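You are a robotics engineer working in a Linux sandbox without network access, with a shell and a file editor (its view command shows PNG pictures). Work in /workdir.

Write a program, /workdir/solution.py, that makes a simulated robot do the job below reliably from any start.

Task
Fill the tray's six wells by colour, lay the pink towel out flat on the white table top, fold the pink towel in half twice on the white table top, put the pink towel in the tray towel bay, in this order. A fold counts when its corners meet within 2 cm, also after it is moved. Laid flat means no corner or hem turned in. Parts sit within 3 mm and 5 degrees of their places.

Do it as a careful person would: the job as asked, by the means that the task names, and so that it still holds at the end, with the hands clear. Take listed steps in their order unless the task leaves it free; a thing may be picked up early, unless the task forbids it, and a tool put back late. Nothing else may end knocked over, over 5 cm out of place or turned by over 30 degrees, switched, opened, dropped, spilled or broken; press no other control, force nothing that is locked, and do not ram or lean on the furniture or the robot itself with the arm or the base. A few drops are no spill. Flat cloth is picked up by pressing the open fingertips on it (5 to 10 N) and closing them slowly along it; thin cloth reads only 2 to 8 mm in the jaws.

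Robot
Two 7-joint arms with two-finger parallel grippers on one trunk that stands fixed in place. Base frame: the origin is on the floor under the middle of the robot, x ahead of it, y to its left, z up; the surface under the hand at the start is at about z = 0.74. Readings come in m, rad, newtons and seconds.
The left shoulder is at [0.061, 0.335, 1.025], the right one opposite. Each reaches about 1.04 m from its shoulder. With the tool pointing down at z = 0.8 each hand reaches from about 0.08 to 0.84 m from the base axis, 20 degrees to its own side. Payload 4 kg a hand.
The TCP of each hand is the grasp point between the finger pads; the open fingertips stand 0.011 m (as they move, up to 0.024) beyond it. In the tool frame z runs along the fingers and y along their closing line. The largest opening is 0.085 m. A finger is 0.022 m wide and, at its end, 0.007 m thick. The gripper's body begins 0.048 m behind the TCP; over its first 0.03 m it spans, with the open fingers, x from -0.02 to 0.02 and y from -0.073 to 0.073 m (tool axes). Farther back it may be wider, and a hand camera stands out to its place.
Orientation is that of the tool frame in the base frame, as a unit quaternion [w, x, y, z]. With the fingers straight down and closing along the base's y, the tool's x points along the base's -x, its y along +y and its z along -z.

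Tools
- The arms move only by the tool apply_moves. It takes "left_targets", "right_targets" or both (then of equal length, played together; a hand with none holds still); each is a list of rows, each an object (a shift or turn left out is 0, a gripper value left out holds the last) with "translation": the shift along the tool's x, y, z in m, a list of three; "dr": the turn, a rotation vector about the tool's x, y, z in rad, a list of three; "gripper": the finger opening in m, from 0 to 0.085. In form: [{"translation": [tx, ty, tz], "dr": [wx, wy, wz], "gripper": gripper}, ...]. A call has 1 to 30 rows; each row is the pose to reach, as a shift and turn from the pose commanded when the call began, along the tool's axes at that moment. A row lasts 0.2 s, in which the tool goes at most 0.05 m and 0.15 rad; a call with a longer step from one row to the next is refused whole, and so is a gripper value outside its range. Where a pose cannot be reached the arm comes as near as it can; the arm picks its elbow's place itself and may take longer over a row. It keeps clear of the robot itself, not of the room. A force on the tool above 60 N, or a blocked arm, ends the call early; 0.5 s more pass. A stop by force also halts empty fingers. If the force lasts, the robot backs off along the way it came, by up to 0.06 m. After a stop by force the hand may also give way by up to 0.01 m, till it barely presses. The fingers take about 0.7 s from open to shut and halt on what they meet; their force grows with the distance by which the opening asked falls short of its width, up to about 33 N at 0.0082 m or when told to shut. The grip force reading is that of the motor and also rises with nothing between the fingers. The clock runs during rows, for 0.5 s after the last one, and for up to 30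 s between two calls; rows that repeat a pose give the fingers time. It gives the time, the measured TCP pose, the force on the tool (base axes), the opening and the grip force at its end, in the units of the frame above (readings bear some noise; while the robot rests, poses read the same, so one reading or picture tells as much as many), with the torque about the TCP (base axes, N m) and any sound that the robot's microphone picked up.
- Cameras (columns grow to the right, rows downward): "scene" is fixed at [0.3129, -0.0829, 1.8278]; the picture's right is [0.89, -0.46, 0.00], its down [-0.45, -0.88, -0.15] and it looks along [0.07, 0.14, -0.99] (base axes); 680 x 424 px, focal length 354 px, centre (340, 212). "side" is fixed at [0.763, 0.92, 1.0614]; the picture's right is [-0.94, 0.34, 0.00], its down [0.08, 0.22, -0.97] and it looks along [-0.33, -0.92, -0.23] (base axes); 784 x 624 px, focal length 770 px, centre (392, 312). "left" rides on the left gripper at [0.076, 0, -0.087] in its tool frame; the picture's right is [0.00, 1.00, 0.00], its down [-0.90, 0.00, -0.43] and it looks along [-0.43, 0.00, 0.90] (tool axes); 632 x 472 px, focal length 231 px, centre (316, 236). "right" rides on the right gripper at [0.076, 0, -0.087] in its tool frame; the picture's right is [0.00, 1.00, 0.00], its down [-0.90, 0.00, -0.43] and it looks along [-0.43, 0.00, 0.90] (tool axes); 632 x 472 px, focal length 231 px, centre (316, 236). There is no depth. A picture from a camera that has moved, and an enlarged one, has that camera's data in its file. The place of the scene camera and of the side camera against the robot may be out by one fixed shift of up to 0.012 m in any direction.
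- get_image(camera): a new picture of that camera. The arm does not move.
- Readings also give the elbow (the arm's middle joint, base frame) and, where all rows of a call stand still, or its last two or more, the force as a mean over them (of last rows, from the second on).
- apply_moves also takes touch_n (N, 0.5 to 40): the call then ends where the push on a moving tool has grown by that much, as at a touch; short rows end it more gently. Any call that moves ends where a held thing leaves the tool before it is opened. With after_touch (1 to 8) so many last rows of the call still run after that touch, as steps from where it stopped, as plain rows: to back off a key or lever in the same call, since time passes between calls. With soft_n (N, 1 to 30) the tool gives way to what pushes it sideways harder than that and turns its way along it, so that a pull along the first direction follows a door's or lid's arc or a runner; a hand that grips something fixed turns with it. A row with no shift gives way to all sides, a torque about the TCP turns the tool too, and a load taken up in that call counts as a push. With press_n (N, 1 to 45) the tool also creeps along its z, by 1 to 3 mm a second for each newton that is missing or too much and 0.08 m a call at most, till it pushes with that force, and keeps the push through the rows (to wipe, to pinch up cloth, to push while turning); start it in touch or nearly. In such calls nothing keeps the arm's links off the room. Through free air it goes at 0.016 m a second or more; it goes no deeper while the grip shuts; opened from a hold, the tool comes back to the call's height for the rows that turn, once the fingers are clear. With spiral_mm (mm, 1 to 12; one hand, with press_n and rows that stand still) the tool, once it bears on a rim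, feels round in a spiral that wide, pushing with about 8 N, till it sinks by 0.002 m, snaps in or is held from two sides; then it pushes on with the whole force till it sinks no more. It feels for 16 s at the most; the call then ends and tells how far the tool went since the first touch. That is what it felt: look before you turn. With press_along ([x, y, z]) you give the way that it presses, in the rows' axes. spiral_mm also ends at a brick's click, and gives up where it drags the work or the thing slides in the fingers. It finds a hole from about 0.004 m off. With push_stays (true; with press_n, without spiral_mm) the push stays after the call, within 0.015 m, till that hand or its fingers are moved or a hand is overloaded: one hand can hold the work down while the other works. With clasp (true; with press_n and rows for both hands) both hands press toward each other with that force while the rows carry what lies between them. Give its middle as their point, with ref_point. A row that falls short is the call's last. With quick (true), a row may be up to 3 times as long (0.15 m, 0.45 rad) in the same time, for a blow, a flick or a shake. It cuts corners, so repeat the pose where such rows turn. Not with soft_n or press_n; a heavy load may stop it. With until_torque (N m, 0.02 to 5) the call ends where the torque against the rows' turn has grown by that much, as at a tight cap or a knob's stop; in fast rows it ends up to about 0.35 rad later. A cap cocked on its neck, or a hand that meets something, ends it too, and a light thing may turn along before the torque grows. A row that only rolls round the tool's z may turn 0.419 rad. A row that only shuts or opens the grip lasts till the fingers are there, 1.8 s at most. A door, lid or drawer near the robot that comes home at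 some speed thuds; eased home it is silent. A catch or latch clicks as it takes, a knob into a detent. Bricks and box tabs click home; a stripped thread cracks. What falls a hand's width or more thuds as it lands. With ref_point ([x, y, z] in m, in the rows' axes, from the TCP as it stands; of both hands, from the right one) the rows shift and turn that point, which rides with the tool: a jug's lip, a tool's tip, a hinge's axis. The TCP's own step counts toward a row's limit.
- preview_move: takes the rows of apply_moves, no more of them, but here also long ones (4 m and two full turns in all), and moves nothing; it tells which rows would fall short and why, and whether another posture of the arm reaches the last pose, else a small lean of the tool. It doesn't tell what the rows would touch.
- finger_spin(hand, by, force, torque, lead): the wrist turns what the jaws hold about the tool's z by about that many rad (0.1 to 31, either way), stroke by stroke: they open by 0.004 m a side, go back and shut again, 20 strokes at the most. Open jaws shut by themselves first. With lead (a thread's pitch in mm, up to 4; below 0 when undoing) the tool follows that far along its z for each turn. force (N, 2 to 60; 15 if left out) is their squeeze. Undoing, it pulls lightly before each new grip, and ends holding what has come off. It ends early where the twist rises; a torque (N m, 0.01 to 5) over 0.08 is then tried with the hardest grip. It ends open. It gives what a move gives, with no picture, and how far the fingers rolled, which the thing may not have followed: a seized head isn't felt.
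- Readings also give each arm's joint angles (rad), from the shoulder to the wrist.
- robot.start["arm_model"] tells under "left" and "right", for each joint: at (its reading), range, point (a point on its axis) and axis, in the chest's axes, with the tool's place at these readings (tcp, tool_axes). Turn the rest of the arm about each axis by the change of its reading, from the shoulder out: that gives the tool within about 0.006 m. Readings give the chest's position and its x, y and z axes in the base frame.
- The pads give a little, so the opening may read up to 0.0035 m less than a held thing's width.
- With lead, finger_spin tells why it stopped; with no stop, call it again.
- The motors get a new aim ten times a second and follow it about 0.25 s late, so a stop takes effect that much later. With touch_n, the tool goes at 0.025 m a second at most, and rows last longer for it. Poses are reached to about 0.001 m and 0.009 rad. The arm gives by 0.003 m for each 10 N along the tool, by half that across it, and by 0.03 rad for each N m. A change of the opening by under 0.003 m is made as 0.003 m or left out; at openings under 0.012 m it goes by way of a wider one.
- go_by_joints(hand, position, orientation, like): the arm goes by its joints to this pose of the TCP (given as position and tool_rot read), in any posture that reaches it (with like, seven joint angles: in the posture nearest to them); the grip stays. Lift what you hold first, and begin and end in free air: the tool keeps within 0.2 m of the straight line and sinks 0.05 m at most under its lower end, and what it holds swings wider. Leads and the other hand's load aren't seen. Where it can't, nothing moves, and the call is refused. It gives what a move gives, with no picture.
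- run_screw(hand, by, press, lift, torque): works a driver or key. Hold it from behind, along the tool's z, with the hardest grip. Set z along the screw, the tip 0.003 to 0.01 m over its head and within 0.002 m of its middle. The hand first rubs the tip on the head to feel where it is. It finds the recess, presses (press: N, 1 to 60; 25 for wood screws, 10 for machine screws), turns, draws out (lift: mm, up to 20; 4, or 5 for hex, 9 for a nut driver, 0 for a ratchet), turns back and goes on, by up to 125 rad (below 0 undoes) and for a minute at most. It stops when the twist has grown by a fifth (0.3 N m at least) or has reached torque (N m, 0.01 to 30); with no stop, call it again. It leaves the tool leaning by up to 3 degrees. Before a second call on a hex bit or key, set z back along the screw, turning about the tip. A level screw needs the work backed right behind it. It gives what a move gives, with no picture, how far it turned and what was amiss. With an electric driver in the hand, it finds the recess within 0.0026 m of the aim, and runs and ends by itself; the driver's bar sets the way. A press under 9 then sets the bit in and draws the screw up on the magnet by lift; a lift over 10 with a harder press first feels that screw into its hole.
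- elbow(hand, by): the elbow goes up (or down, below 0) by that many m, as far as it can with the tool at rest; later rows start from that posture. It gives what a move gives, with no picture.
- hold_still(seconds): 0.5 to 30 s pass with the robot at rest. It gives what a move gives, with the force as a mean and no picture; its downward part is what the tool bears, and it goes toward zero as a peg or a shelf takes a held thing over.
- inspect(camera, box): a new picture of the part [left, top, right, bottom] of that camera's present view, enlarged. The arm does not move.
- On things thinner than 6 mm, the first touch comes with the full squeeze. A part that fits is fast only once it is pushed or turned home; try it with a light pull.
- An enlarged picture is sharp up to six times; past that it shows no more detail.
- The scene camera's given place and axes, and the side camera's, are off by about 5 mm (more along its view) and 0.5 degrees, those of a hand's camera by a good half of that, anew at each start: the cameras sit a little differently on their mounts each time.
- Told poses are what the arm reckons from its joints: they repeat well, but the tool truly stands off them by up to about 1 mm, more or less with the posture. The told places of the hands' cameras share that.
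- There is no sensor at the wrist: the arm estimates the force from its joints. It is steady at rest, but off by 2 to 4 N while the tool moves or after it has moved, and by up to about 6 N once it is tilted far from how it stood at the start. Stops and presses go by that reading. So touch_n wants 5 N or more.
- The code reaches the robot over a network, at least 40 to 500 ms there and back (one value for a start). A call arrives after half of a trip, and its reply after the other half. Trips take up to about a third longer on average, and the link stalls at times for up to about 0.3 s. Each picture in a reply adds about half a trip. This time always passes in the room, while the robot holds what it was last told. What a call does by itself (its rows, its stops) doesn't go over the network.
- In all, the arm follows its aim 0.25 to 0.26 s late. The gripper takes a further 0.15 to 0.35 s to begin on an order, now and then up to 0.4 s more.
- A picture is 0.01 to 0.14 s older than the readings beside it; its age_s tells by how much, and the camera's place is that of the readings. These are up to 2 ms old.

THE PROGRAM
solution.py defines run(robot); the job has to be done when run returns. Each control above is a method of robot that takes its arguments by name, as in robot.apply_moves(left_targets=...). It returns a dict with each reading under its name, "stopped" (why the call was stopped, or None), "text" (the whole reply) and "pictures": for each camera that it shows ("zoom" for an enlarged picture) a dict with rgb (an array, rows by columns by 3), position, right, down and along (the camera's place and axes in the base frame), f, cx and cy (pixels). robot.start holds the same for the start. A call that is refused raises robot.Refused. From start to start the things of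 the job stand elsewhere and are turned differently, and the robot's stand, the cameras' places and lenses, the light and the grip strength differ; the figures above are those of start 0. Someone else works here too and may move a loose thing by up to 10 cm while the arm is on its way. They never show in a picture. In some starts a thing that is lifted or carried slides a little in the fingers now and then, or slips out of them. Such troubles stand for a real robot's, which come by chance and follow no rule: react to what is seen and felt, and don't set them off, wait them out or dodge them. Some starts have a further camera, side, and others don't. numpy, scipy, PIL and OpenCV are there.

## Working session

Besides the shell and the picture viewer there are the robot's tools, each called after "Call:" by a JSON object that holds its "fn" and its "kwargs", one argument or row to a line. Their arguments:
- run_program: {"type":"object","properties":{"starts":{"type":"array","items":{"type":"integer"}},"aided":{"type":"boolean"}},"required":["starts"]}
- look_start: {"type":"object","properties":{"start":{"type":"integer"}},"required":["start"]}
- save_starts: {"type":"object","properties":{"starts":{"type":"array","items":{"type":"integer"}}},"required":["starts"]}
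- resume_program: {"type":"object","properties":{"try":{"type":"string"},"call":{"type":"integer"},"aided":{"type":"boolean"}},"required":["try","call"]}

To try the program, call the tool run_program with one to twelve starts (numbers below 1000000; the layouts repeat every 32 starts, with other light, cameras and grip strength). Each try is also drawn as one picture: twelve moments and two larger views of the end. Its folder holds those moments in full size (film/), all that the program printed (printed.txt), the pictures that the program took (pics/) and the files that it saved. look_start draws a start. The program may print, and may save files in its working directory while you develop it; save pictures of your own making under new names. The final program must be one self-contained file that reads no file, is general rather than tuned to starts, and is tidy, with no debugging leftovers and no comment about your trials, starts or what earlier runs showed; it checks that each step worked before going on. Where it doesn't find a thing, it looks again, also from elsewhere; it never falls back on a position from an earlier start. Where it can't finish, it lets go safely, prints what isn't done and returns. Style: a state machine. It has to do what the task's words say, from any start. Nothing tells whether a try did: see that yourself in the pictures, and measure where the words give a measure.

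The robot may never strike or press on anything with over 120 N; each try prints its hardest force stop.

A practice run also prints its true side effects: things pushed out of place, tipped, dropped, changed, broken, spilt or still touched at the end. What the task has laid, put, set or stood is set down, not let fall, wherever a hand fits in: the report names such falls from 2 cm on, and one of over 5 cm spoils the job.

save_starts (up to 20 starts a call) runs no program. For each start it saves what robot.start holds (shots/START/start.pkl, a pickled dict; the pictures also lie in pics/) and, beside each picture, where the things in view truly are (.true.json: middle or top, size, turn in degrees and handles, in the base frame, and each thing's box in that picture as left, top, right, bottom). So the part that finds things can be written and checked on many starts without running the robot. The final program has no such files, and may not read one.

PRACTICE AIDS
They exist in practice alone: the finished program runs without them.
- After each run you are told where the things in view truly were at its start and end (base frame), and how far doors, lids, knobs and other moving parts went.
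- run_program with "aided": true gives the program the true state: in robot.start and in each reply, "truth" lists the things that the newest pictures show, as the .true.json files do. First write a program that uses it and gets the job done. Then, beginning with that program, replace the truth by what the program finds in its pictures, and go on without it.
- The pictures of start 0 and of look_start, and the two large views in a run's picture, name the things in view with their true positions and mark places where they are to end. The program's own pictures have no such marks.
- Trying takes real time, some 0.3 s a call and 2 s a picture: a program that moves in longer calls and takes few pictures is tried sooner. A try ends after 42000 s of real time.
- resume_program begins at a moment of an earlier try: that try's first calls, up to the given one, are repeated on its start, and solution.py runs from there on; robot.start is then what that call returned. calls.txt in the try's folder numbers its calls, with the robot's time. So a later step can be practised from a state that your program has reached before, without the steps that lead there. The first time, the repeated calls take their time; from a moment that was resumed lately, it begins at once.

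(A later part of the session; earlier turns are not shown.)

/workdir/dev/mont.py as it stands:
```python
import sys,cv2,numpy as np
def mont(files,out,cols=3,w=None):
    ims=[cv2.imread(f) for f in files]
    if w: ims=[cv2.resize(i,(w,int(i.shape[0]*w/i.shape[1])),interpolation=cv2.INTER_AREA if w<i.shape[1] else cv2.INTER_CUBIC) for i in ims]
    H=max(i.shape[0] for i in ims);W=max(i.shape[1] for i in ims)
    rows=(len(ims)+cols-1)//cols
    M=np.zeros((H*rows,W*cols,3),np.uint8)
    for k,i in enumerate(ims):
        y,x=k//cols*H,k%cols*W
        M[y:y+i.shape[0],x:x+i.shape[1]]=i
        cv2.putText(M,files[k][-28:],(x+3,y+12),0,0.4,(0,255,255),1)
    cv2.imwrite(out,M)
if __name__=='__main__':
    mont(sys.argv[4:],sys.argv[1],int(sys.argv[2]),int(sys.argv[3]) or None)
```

View /workdir/dev/m1.png

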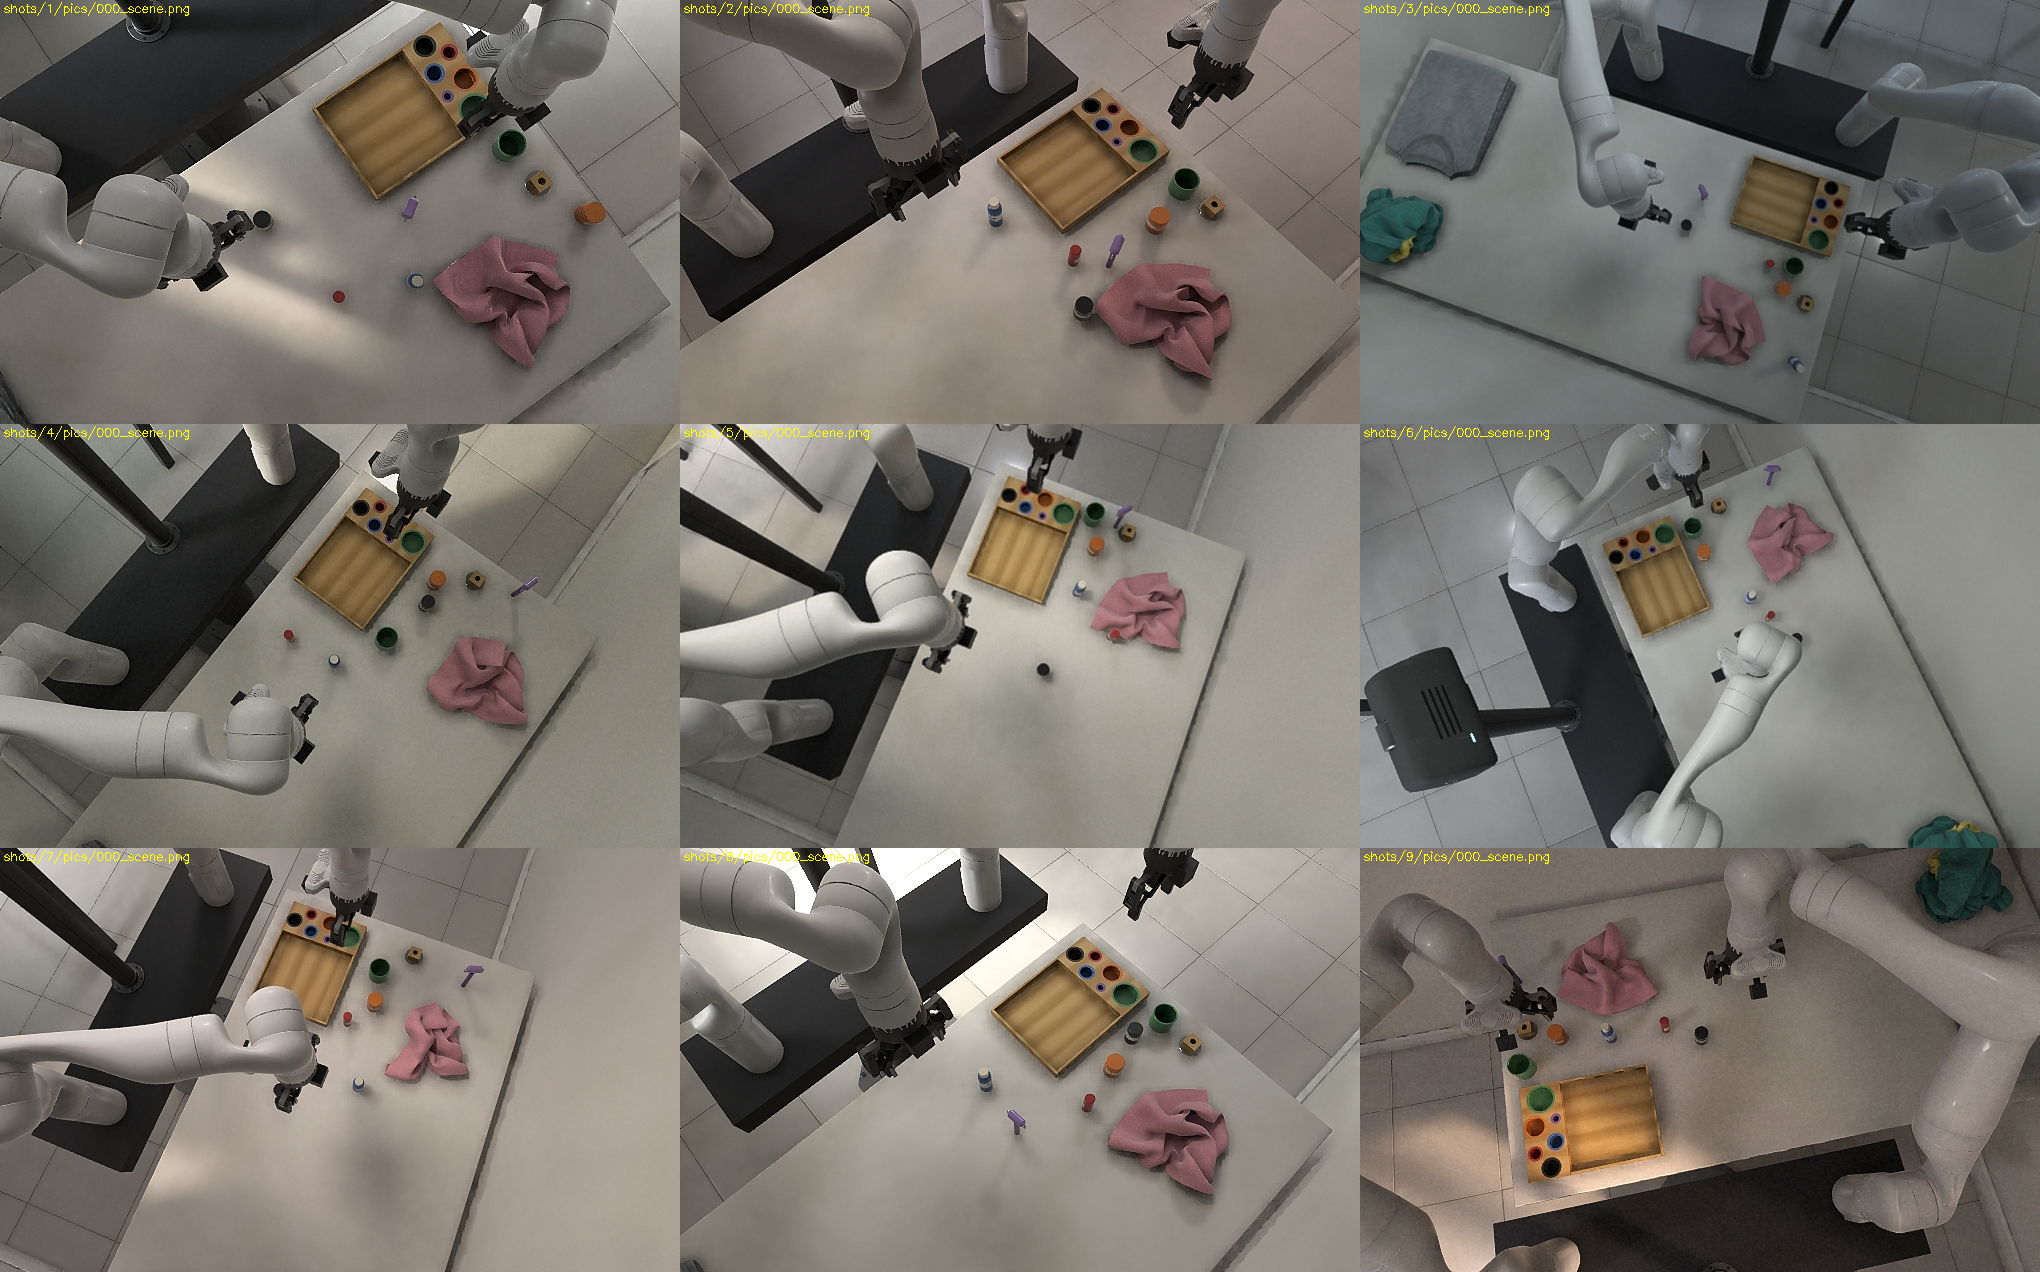

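View /workdir/dev/m2.png

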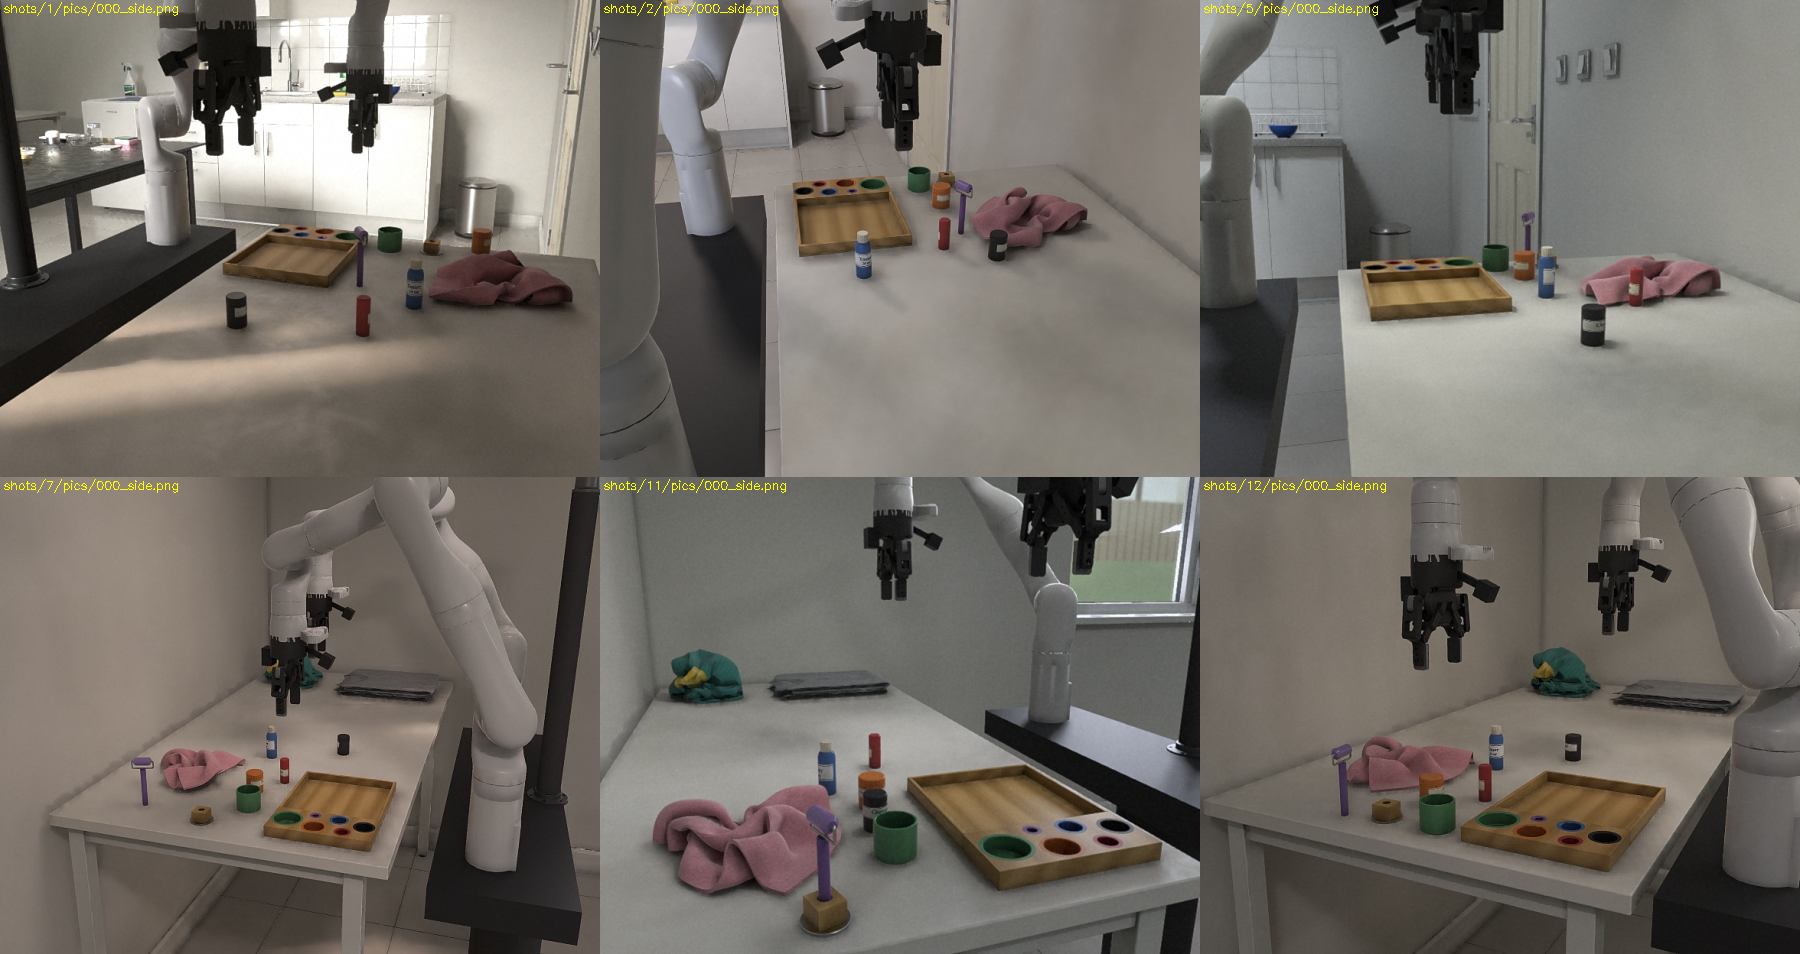

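```bash
cd /workdir; python3 dev/mont.py dev/m1.png 3 0 shots/{1,3,5,7,9,11,22,28,30}/pics/000_left.png
```

```text
(no output)
```

View /workdir/dev/m1.png

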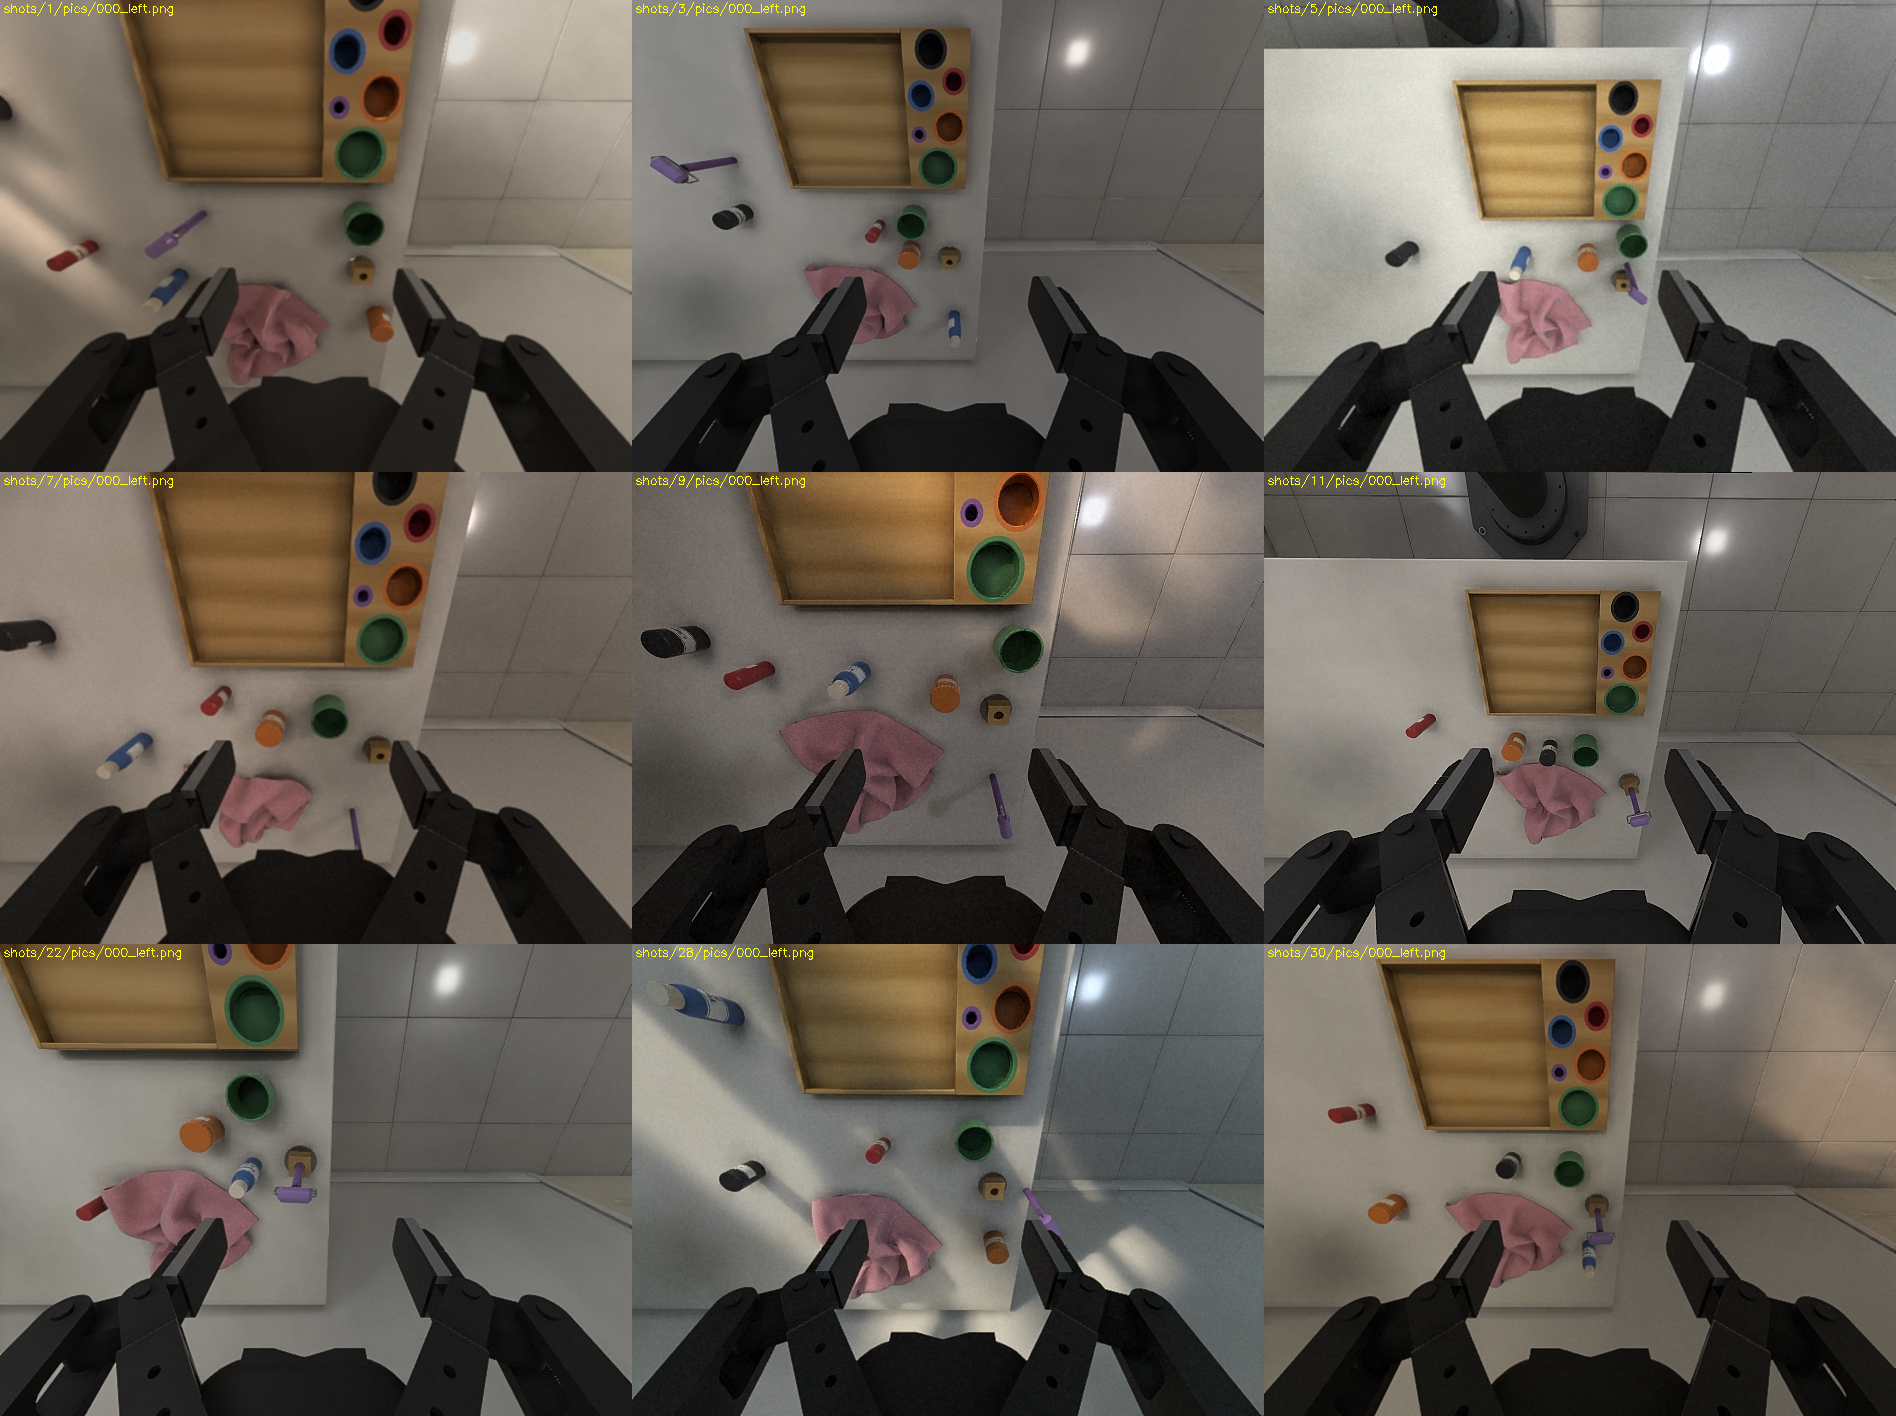

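```bash
cd /workdir; cat > dev/cams.py <<'E'
import pickle,numpy as np
from scipy.spatial.transform import Rotation as Rot
np.set_printoptions(precision=4,suppress=True,linewidth=200)
for s in range(32):
    d=pickle.load(open(f'shots/{s}/start.pkl','rb'))
    o=[]
    for h in('left','right'):
        q=d[h+'_tool_rot'];R=Rot.from_quat(q[1:]+q[:1]).as_matrix();p=d['pictures'][h]
        o.append((R.T@(p['position']-d[h+'_position']),R.T@p['along']))
    print(s,o[0][0],o[0][1],o[1][0],o[1][1],d['left_tool_rot'],d['pictures']['scene']['position'],d['pictures']['scene']['f'])
E
python3 dev/cams.py
cat > solution.py <<'E'
import numpy as np, time, pickle
from scipy.spatial.transform import Rotation as Rot
def rot(q): return Rot.from_quat([q[1],q[2],q[3],q[0]]).as_matrix()
def down(yaw=0,lean=0):
    return Rot.from_euler('z',yaw).as_matrix()@np.diag([-1.,1,-1])@Rot.from_euler('y',lean).as_matrix()
def run(robot):
    st=robot.start
    print(st.keys()); print(st.get('truth'))
    cmd={h:(np.array(st[h+'_position']),rot(st[h+'_tool_rot'])) for h in('left','right')}
    def go(h,p,R,g=None,**kw):
        p0,R0=cmd[h]
        d=R0.T@(np.array(p)-p0); w=Rot.from_matrix(R0.T@R).as_rotvec()
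        n=int(max(np.linalg.norm(d)/0.049,np.linalg.norm(w)/0.149))+1
        rows=[{'translation':list(d*(k+1)/n),'dr':list(w*(k+1)/n)} for k in range(n)]
        if g is not None:
            for r in rows: r['gripper']=g
        t=time.time()
        r=robot.apply_moves(**{h+'_targets':rows},**kw)
        print('took',time.time()-t,list(r['pictures'].keys()) if 'pictures' in r else None); print(r['text'])
        print('err',np.array(r[h+'_position'])-p,Rot.from_matrix(R.T@rot(r[h+'_tool_rot'])).as_rotvec())
        cmd[h]=(np.array(p),R)
        return r
    go('right',[0.35,-0.45,1.0],down(0))
    r=go('left',[0.36,0.40,0.90],down(0))
    t=time.time(); r=robot.get_image(camera='left'); print(time.time()-t,r.keys(),r['text'])
    t=time.time(); r=robot.inspect(camera='left',box=[200,50,432,250]); print(time.time()-t,r.keys(),r['text'], {k:(v if k!='rgb' else v.shape) for k,v in r['pictures']['zoom'].items()})
    t=time.time(); r=robot.inspect(camera='scene',box=[230,40,460,240]); print(time.time()-t,r.keys(),r['text'], {k:(v if k!='rgb' else v.shape) for k,v in r['pictures']['zoom'].items()})
    r=go('left',[0.40,0.42,0.84],down(0,-0.44),g=0.0)
    r=robot.get_image(camera='left')
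    r=go('left',[0.70,0.25,0.95],down(0,-0.44),g=0.085)
    r=robot.get_image(camera='left')
    print(robot.preview_move(left_targets=[{'translation':[-0.3,0,0.1]}]))
E
```

```text
0 [ 0.0761 -0.0013 -0.0871] [-0.4292 -0.0002  0.9032] [ 0.0767 -0.0002 -0.0869] [-0.4296 -0.0003  0.903 ] [0.0, 0.0, 1.0, 0.0] [ 0.3129 -0.0829  1.8278] 353.5
1 [ 0.0767  0.0008 -0.0873] [-0.4314 -0.0001  0.9022] [ 0.0764  0.0001 -0.087 ] [-0.4314 -0.0006  0.9022] [0.001, 0.0, 1.0, 0.001] [0.5844 0.0299 1.8613] 582.5
2 [ 0.0754  0.0007 -0.0867] [-0.4299  0.0002  0.9029] [ 0.0763 -0.0002 -0.0869] [-0.4289  0.0012  0.9033] [-0.002, 0.0, 1.0, 0.002] [ 0.7438 -0.1738  1.7238] 526.0
3 [ 0.0768  0.0009 -0.087 ] [-0.4298 -0.0003  0.9029] [ 0.076   0.0003 -0.0867] [-0.4306  0.0008  0.9025] [0.002, -0.002, 1.0, 0.0] [0.6158 0.0281 1.8607] 380.1
4 [ 0.077   0.0007 -0.0872] [-0.4291 -0.0004  0.9033] [ 0.0762  0.0004 -0.0869] [-0.4296 -0.0004  0.903 ] [0.001, -0.001, 1.0, 0.0] [ 0.5696 -0.0666  1.8533] 446.8
5 [ 0.0772 -0.0001 -0.0874] [-0.431   0.0004  0.9024] [ 0.0764  0.0001 -0.0871] [-0.4319  0.0006  0.9019] [0.001, -0.001, 1.0, 0.0] [ 0.5245 -0.0587  1.7998] 395.4
6 [ 0.0777 -0.0001 -0.0872] [-0.4297 -0.0005  0.903 ] [ 0.0764  0.0005 -0.0866] [-0.4295 -0.0006  0.903 ] [0.0, 0.0, 1.0, 0.0] [ 0.3145 -0.1159  2.2092] 504.6
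7 [ 0.0771 -0.0006 -0.0874] [-0.4292  0.001   0.9033] [ 0.0767  0.0004 -0.0869] [-0.4305  0.0015  0.9026] [0.0, 0.0, 1.0, 0.0] [ 0.6501 -0.2335  1.8274] 426.8
8 [ 0.0765 -0.0009 -0.087 ] [-0.43   -0.0013  0.9029] [ 0.0768  0.     -0.0868] [-0.4308 -0.0017  0.9025] [0.001, 0.0, 1.0, 0.0] [ 0.7848 -0.1971  1.7508] 491.7
9 [ 0.0774 -0.0004 -0.0871] [-0.4327  0.0001  0.9016] [ 0.0764  0.0004 -0.0871] [-0.4317  0.001   0.902 ] [0.0, -0.001, 1.0, 0.0] [0.1509 0.0009 1.7938] 449.0
10 [ 0.0772  0.0002 -0.0869] [-0.4297 -0.0008  0.903 ] [ 0.0763  0.0004 -0.0868] [-0.4304 -0.0011  0.9027] [0.001, 0.0, 1.0, 0.0] [0.4497 0.0747 1.81  ] 353.2
11 [ 0.0758 -0.0009 -0.0868] [-0.4299  0.0004  0.9029] [ 0.0766  0.0001 -0.0868] [-0.4292 -0.0008  0.9032] [0.0, 0.0, 1.0, 0.0] [0.7762 0.0111 1.7913] 403.4
12 [ 0.0755  0.0005 -0.0869] [-0.4307 -0.0018  0.9025] [ 0.0765 -0.0005 -0.0867] [-0.4316 -0.0021  0.9021] [0.0, 0.0, 1.0, 0.0] [ 0.6273 -0.229   1.791 ] 476.9
13 [ 0.0765  0.0012 -0.0874] [-0.4296 -0.0007  0.9031] [ 0.0762 -0.0004 -0.0866] [-0.4296  0.      0.903 ] [0.0, 0.0, 1.0, 0.0] [0.6483 0.0611 2.1724] 582.5
14 [ 0.0775  0.0001 -0.0869] [-0.4309  0.0004  0.9023] [ 0.0764  0.0005 -0.087 ] [-0.4315 -0.0006  0.902 ] [-0.001, -0.001, 1.0, 0.0] [ 0.6203 -0.0819  1.831 ] 519.6
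15 [ 0.0755  0.0002 -0.0872] [-0.4309  0.0003  0.9024] [ 0.0764 -0.0002 -0.0866] [-0.4319  0.0008  0.9019] [0.0, -0.001, 1.0, 0.0] [ 0.645  -0.2429  1.7767] 431.2
16 [ 0.0762 -0.0008 -0.0871] [-0.4296 -0.0006  0.9031] [ 0.0765 -0.0001 -0.0867] [-0.4291  0.0002  0.9032] [0.001, 0.0, 1.0, 0.0] [ 0.7914 -0.1936  1.7675] 464.8
17 [ 0.0773  0.     -0.0872] [-0.4305 -0.0001  0.9026] [ 0.0762  0.0003 -0.0865] [-0.4315 -0.0005  0.9021] [0.0, 0.0, 1.0, 0.0] [ 0.7884 -0.1512  1.7598] 485.9
18 [ 0.076   0.0011 -0.0873] [-0.4299  0.0015  0.9028] [ 0.076  -0.0004 -0.087 ] [-0.4299  0.0004  0.9028] [0.001, 0.0, 1.0, -0.001] [ 0.313  -0.0806  1.8424] 425.7
19 [ 0.0769 -0.0013 -0.0872] [-0.4287  0.0001  0.9035] [ 0.0765  0.0004 -0.0869] [-0.43   -0.0012  0.9028] [0.001, 0.0, 1.0, 0.0] [0.5953 0.0822 1.8385] 380.3
20 [ 0.075   0.0001 -0.0872] [-0.4295 -0.0002  0.9031] [ 0.0762 -0.0007 -0.0867] [-0.4296  0.0015  0.903 ] [0.001, -0.001, 1.0, 0.001] [ 0.2085 -0.0709  1.7962] 420.9
21 [ 0.0755  0.0007 -0.0873] [-0.4293  0.0016  0.9032] [ 0.0761 -0.0003 -0.0868] [-0.4296  0.0018  0.903 ] [0.001, 0.0, 1.0, 0.0] [ 0.6476 -0.3078  1.7653] 429.4
22 [ 0.0755 -0.0004 -0.0867] [-0.4317 -0.0007  0.902 ] [ 0.0765 -0.0004 -0.0868] [-0.4314 -0.001   0.9022] [0.0, 0.0, 1.0, 0.0] [0.1957 0.0398 1.7681] 411.5
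23 [ 0.0758 -0.0009 -0.087 ] [-0.4316  0.0013  0.9021] [ 0.0767  0.0002 -0.087 ] [-0.4306  0.0008  0.9025] [0.001, 0.0, 1.0, 0.0] [ 0.7539 -0.2486  1.7724] 501.2
24 [ 0.0758 -0.0003 -0.0871] [-0.4302  0.      0.9028] [ 0.0764  0.     -0.0869] [-0.4303  0.0007  0.9027] [0.001, 0.0, 1.0, 0.0] [ 0.8357 -0.1061  1.7483] 445.2
25 [ 0.0757  0.0001 -0.0873] [-0.4307 -0.0011  0.9025] [ 0.0765 -0.0001 -0.0868] [-0.43    0.0002  0.9029] [0.001, -0.001, 1.0, 0.0] [ 0.6022 -0.0972  1.7957] 509.1
26 [ 0.0755 -0.0007 -0.087 ] [-0.4298  0.0018  0.9029] [ 0.0768 -0.0003 -0.0868] [-0.4303  0.0017  0.9026] [0.0, -0.001, 1.0, 0.0] [0.4147 0.0867 1.8026] 427.1
27 [ 0.0761  0.0013 -0.087 ] [-0.4309 -0.0003  0.9024] [ 0.0757 -0.0002 -0.087 ] [-0.4305  0.0007  0.9026] [0.0, -0.001, 1.0, 0.0] [ 0.5613 -0.1545  1.8235] 410.3
28 [ 0.0768  0.0012 -0.0869] [-0.4304  0.0009  0.9026] [ 0.0759  0.0001 -0.0866] [-0.4305  0.0007  0.9027] [0.0, -0.001, 1.0, 0.0] [ 0.7811 -0.0333  1.7831] 426.4
29 [ 0.0772 -0.001  -0.0872] [-0.4313 -0.0002  0.9022] [ 0.0766  0.0005 -0.0865] [-0.4313 -0.0001  0.9022] [0.0, 0.0, 1.0, 0.0] [0.7909 0.057  1.7745] 425.1
30 [ 0.0753  0.0004 -0.0871] [-0.4304  0.0003  0.9027] [ 0.0765 -0.0006 -0.0871] [-0.4312  0.0005  0.9023] [0.001, 0.0, 1.0, 0.0] [0.4419 0.1859 1.8081] 382.0
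31 [ 0.0763 -0.0009 -0.0869] [-0.4315  0.0013  0.9021] [ 0.0766  0.0002 -0.087 ] [-0.4312  0.      0.9023] [0.0, 0.0, 1.0, 0.0] [0.4063 0.1813 1.7907] 520.4
```

Call:
{"fn": "run_program", "kwargs": {
  "starts": [0],
  "aided": true
}}

```text
start 0: the program ran to its end; ended at 12 s after 10 calls; force stops 0; side effects: none; picture: runs/003_start0/film.png
truly, at the start (base frame, m): green mask cup middle [0.521, 0.371, 0.763], turned -109.0 degrees; orange scrub pot middle [0.536, 0.263, 0.765], turned -120.0 degrees; blue toner flask middle [0.519, 0.06, 0.783], turned -178.0 degrees; black charcoal tub middle [0.4, 0.101, 0.766], turned 156.0 degrees; red balm stick middle [0.407, 0.015, 0.771], turned -91.0 degrees; purple face roller middle [0.727, 0.457, 0.796], turned 141.0 degrees; pink towel middle [0.701, 0.247, 0.758], its own corners [[0.716, 0.259, 0.743], [0.82, 0.229, 0.743], [0.614, 0.176, 0.743], [0.686, 0.359, 0.748]], 37% lying open; white table top top [0.558, -0.206, 0.74], turned 90.0 degrees; tray towel bay top [0.34, 0.275, 0.745], turned 90.0 degrees; roller holder middle [0.598, 0.444, 0.753], turned -90.0 degrees; facial tray middle [0.34, 0.319, 0.752], turned -90.0 degrees
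truly, at the end (base frame, m): green mask cup middle [0.521, 0.371, 0.763], turned -109.0 degrees; orange scrub pot middle [0.536, 0.263, 0.765], turned -120.0 degrees; blue toner flask middle [0.519, 0.06, 0.783], turned -178.0 degrees; black charcoal tub middle [0.4, 0.101, 0.766], turned 156.0 degrees; red balm stick middle [0.407, 0.015, 0.771], turned -91.0 degrees; purple face roller middle [0.727, 0.457, 0.796], turned 141.0 degrees; pink towel middle [0.701, 0.247, 0.758], its own corners [[0.716, 0.259, 0.743], [0.82, 0.229, 0.743], [0.614, 0.176, 0.743], [0.686, 0.359, 0.748]], 37% lying open; white table top top [0.558, -0.206, 0.74], turned 90.0 degrees; tray towel bay top [0.34, 0.275, 0.745], turned 90.0 degrees; roller holder middle [0.598, 0.444, 0.753], turned -90.0 degrees; folded grey t-shirt middle [0.412, -0.74, 0.769], turned -89.0 degrees; folded grey t-shirt middle [0.429, -0.735, 0.749], turned -91.0 degrees; facial tray middle [0.34, 0.319, 0.752], turned -90.0 degrees
, 1.0248]
chest axes: [[1.0, 0.0, 0.0], [0.0, 1.0, 0.0], [0.0, 0.0, 1.0]]
err [-2.0e-04  1.3e-03  1.0e-04] [-0.00195127 -0.00145847  0.00043634]
{'stopped': None, 'text': 'left hand would fall short: row 1 (row 1: joint 4 at its end (1 is at the shoulder); short by 0.126 m and 0.0 rad; no clear posture reaches the last pose from here)', 'left hand would fall short': 'row 1 (row 1: joint 4 at its end (1 is at the shoulder); short by 0.126 m and 0.0 rad; no clear posture reaches the last pose from here)', 'truth': [{'name': 'green mask cup', 'centre': [0.521, 0.371, 0.763], 'size': [0.054, 0.054, 0.046], 'yaw': -109.0, 'tilt': 0, 'foot_top_z': [0.74, 0.786]}, {'name': 'orange scrub pot', 'centre': [0.536, 0.263, 0.765], 'size': [0.04, 0.04, 0.05], 'yaw': -120.0, 'tilt': 0, 'foot_top_z':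 [0.74, 0.79]}, {'name': 'blue toner flask', 'centre': [0.519, 0.06, 0.783], 'size': [0.028, 0.028, 0.086], 'yaw': -178.0, 'tilt': 0, 'foot_top_z': [0.74, 0.826]}, {'name': 'black charcoal tub', 'centre': [0.4, 0.101, 0.766], 'size': [0.033, 0.033, 0.052], 'yaw': 156.0, 'tilt': 0, 'foot_top_z': [0.74, 0.792]}, {'name': 'red balm stick', 'centre': [0.407, 0.015, 0.771], 'size': [0.022, 0.022, 0.062], 'yaw': -91.0, 'tilt': 0, 'foot_top_z': [0.74, 0.802]}, {'name': 'purple face roller', 'centre': [0.727, 0.457, 0.796], 'size': [0.05, 0.018, 0.113], 'yaw': 141.0, 'tilt': 0, 'foot_top_z': [0.74, 0.853]}, {'name': 'pink towel', 'centre': [0.701, 0.247, 0.758], 'corners': [[0.583, 0.292, 0.753], [0.597, 0.149, 0.743], [0.818, 0.212, 0.768], [0.728, 0.346, 0.744]], 'top_z': 0.797, 'own_corners': [[0.716, 0.259, 0.743], [0.82, 0.229, 0.743], [0.614, 0.176, 0.743], [0.686, 0.359, 0.748]], 'lies_open': 0.37}, {'name': 'white table top', 'top': [0.558, -0.206, 0.74], 'size': [1.423, 0.72], 'yaw': 90.0}, {'name': 'tray towel bay', 'top': [0.34, 0.275, 0.745], 'size': [0.202, 0.204], 'yaw': 90.0}, {'name': 'roller holder', 'centre': [0.598, 0.444, 0.753], 'size': [0.05, 0.05, 0.026], 'yaw': -90.0, 'tilt': 0, 'foot_top_z': [0.74, 0.766]}, {'name': 'folded grey t-shirt', 'centre': [0.412, -0.74, 0.769], 'size': [0.286, 0.372, 0.02], 'yaw': -89.0, 'tilt': 0, 'foot_top_z': [0.76, 0.779]}, {'name': 'folded grey t-shirt', 'centre': [0.429, -0.735, 0.749], 'size': [0.286, 0.372, 0.02], 'yaw': -91.0, 'tilt': 0, 'foot_top_z': [0.736, 0.762]}, {'name': 'facial tray', 'centre': [0.34, 0.319, 0.752], 'size': [0.304, 0.218, 0.024], 'yaw': -90.0, 'tilt': 0, 'foot_top_z': [0.74, 0.764]}], 'pictures': {}}
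```

```bash
cd /workdir; ls -R runs/003_start0 | head -60; cut -c1-400 runs/003_start0/printed.txt | grep -v "^right_\|chest"; cat runs/003_start0/calls.txt | cut -c1-200
```

```text
runs/003_start0:
calls.txt
film
film.png
pics
printed.txt
solution.py

runs/003_start0/film:
00_0s.png
01_0s.png
02_5s.png
03_5s.png
04_5s.png
05_5s.png
06_12s.png
07_12s.png
08_12s.png
09_12s.png
10_12s.png
11_12s.png

runs/003_start0/pics:
000_left.json
000_left.png
000_right.json
000_right.png
000_scene.json
000_scene.png
000_side.json
000_side.png
003_left.json
003_left.png
004_zoom.json
004_zoom.png
006_zoom.json
006_zoom.png
008_left.json
008_left.png
011_left.json
011_left.png
[{'name': 'green mask cup', 'centre': [0.521, 0.371, 0.763], 'size': [0.054, 0.054, 0.046], 'yaw': -109.0, 'tilt': 0, 'foot_top_z': [0.74, 0.786]}, {'name': 'orange scrub pot', 'centre': [0.536, 0.263, 0.765], 'size': [0.04, 0.04, 0.05], 'yaw': -120.0, 'tilt': 0, 'foot_top_z': [0.74, 0.79]}, {'name': 'blue toner flask', 'centre': [0.519, 0.06, 0.783], 'size': [0.028, 0.028, 0.086], 'yaw': -178.0, 
took 2.748317241668701 []
time: 3.4
left_position: [0.5038, 0.4896, 0.9919]
left_tool_rot: [0.0, 0.0, 1.0, 0.0]
left_force: [-0.5, 0.2, -0.1]
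left_torque: [0.11, -0.12, -0.17]
left_grip_width: 0.0853
left_grasp_force: 0.0
left_joint angles: [0.22, 0.536, 0.916, 1.506, -0.431, 1.314, -2.403]
left_elbow: [0.2759, 0.2901, 1.3841]
right joints allow a turn about the tool's z of: [6.283, -0.873]
err [0.     0.     0.0005] [-0.00599998 -0.00199999 -0.00199999]
took 1.203920841217041 []
time: 4.9
left_position: [0.3593, 0.3994, 0.8999]
left_tool_rot: [0.001, 0.0, 1.0, 0.001]
left_force: [0.9, -0.5, 0.0]
left_torque: [0.17, 0.12, -0.14]
left_grip_width: 0.0853
left_grasp_force: 0.1
left_joint angles: [0.562, 0.293, 0.981, 2.189, -0.337, 0.813, -2.51]
left_elbow: [0.171, 0.2689, 1.426]
left joints allow a turn about the tool's z of: [6.283, -1.745]
err [-7.e-04 -6.e-04 -1.e-04] [-0.002 -0.002  0.   ]
0.4718964099884033 dict_keys(['stopped', 'text', 'taken', 'truth', 'pictures']) taken
0.4030754566192627 dict_keys(['stopped', 'text', '2.36 times; it has an f, cx and cy of its own', 'truth', 'pictures']) 2.36 times; it has an f, cx and cy of its own {'position': array([0.2836, 0.3982, 0.9867]), 'right': array([-1.e-04,  1.e+00, -2.e-04]), 'down': array([9.027e-01, 2.000e-04, 4.303e-01]), 'along': array([ 4.303e-01, -1.000e-04, -9.027e-01]), 'f': 545.6, 'cx': 316.0, 'cy': 439.0, '
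0.4778163433074951 dict_keys(['stopped', 'text', '2.12 times; it has an f, cx and cy of its own', 'truth', 'pictures']) 2.12 times; it has an f, cx and cy of its own {'position': array([ 0.3129, -0.0829,  1.8278]), 'right': array([ 0.8892, -0.4576,  0.    ]), 'down': array([-0.4521, -0.8785, -0.1544]), 'along': array([ 0.0707,  0.1373, -0.988 ]), 'f': 749.4, 'cx': 329.4, 'cy': 364.6, 'age_s': 0.03
took 2.344844341278076 []
time: 7.8
left_position: [0.4004, 0.4199, 0.8396]
left_tool_rot: [0.216, 0.002, 0.976, 0.0]
left_force: [1.4, -1.8, 0.5]
left_torque: [0.37, 0.13, -0.07]
left_grip_width: 0.0
left_grasp_force: 26.7
left_joint angles: [-0.182, 0.34, 0.288, 2.527, -1.967, 0.298, -0.777]
left_elbow: [0.199, 0.3611, 1.421]
left joints allow a turn about the tool's z of: [3.84, -3.316]
err [ 4.e-04 -1.e-04 -4.e-04] [0.00087325 0.00439821 0.00390509]
took 3.1197800636291504 []
time: 11.8
left_position: [0.6998, 0.2513, 0.9501]
left_tool_rot: [0.219, 0.0, 0.976, 0.001]
left_force: [1.0, -2.3, -0.4]
left_torque: [0.3, -0.14, 0.11]
left_grip_width: 0.0853
left_grasp_force: 0.0
left_joint angles: [-0.304, 0.744, -0.833, 1.438, -2.255, -0.862, -0.766]
left_elbow: [0.326, 0.421, 1.338]
left joints allow a turn about the tool's z of: [4.014, -2.793]
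err [-2.0e-04  1.3e-03  1.0e-04] [-0.00195127 -0.00145847  0.00043634]
{'stopped': None, 'text': 'left hand would fall short: row 1 (row 1: joint 4 at its end (1 is at the shoulder); short by 0.126 m and 0.0 rad; no clear posture reaches the last pose from here)', 'left hand would fall short': 'row 1 (row 1: joint 4 at its end (1 is at the shoulder); short by 0.126 m and 0.0 rad; no clear posture reaches the last pose from here)', 'truth': [{'name': 'green mask cup',
1 3.4 s apply_moves
2 4.9 s apply_moves
3 5.0 s get_image
4 5.0 s inspect
5 5.1 s inspect
6 7.8 s apply_moves
7 7.9 s get_image
8 11.8 s apply_moves
9 11.9 s get_image
10 12.0 s preview_move
```

```bash
cd /workdir; python3 dev/mont.py dev/m1.png 3 0 runs/003_start0/pics/{003_left,004_zoom,006_zoom,008_left,011_left}.png; python3 -c "
import cv2
for n in ['004_zoom','006_zoom']: print(cv2.imread(f'runs/003_start0/pics/{n}.png').shape)"; cat runs/003_start0/pics/004_zoom.json
```

```text
(472, 632, 3)
(424, 680, 3)
{"position": [0.2836, 0.3982, 0.9867], "right": [-0.0001, 1.0, -0.0002], "down": [0.9027, 0.0002, 0.4303], "along": [0.4303, -0.0001, -0.9027], "f": 545.6, "cx": 316.0, "cy": 439.0, "age_s": 0.041}
```

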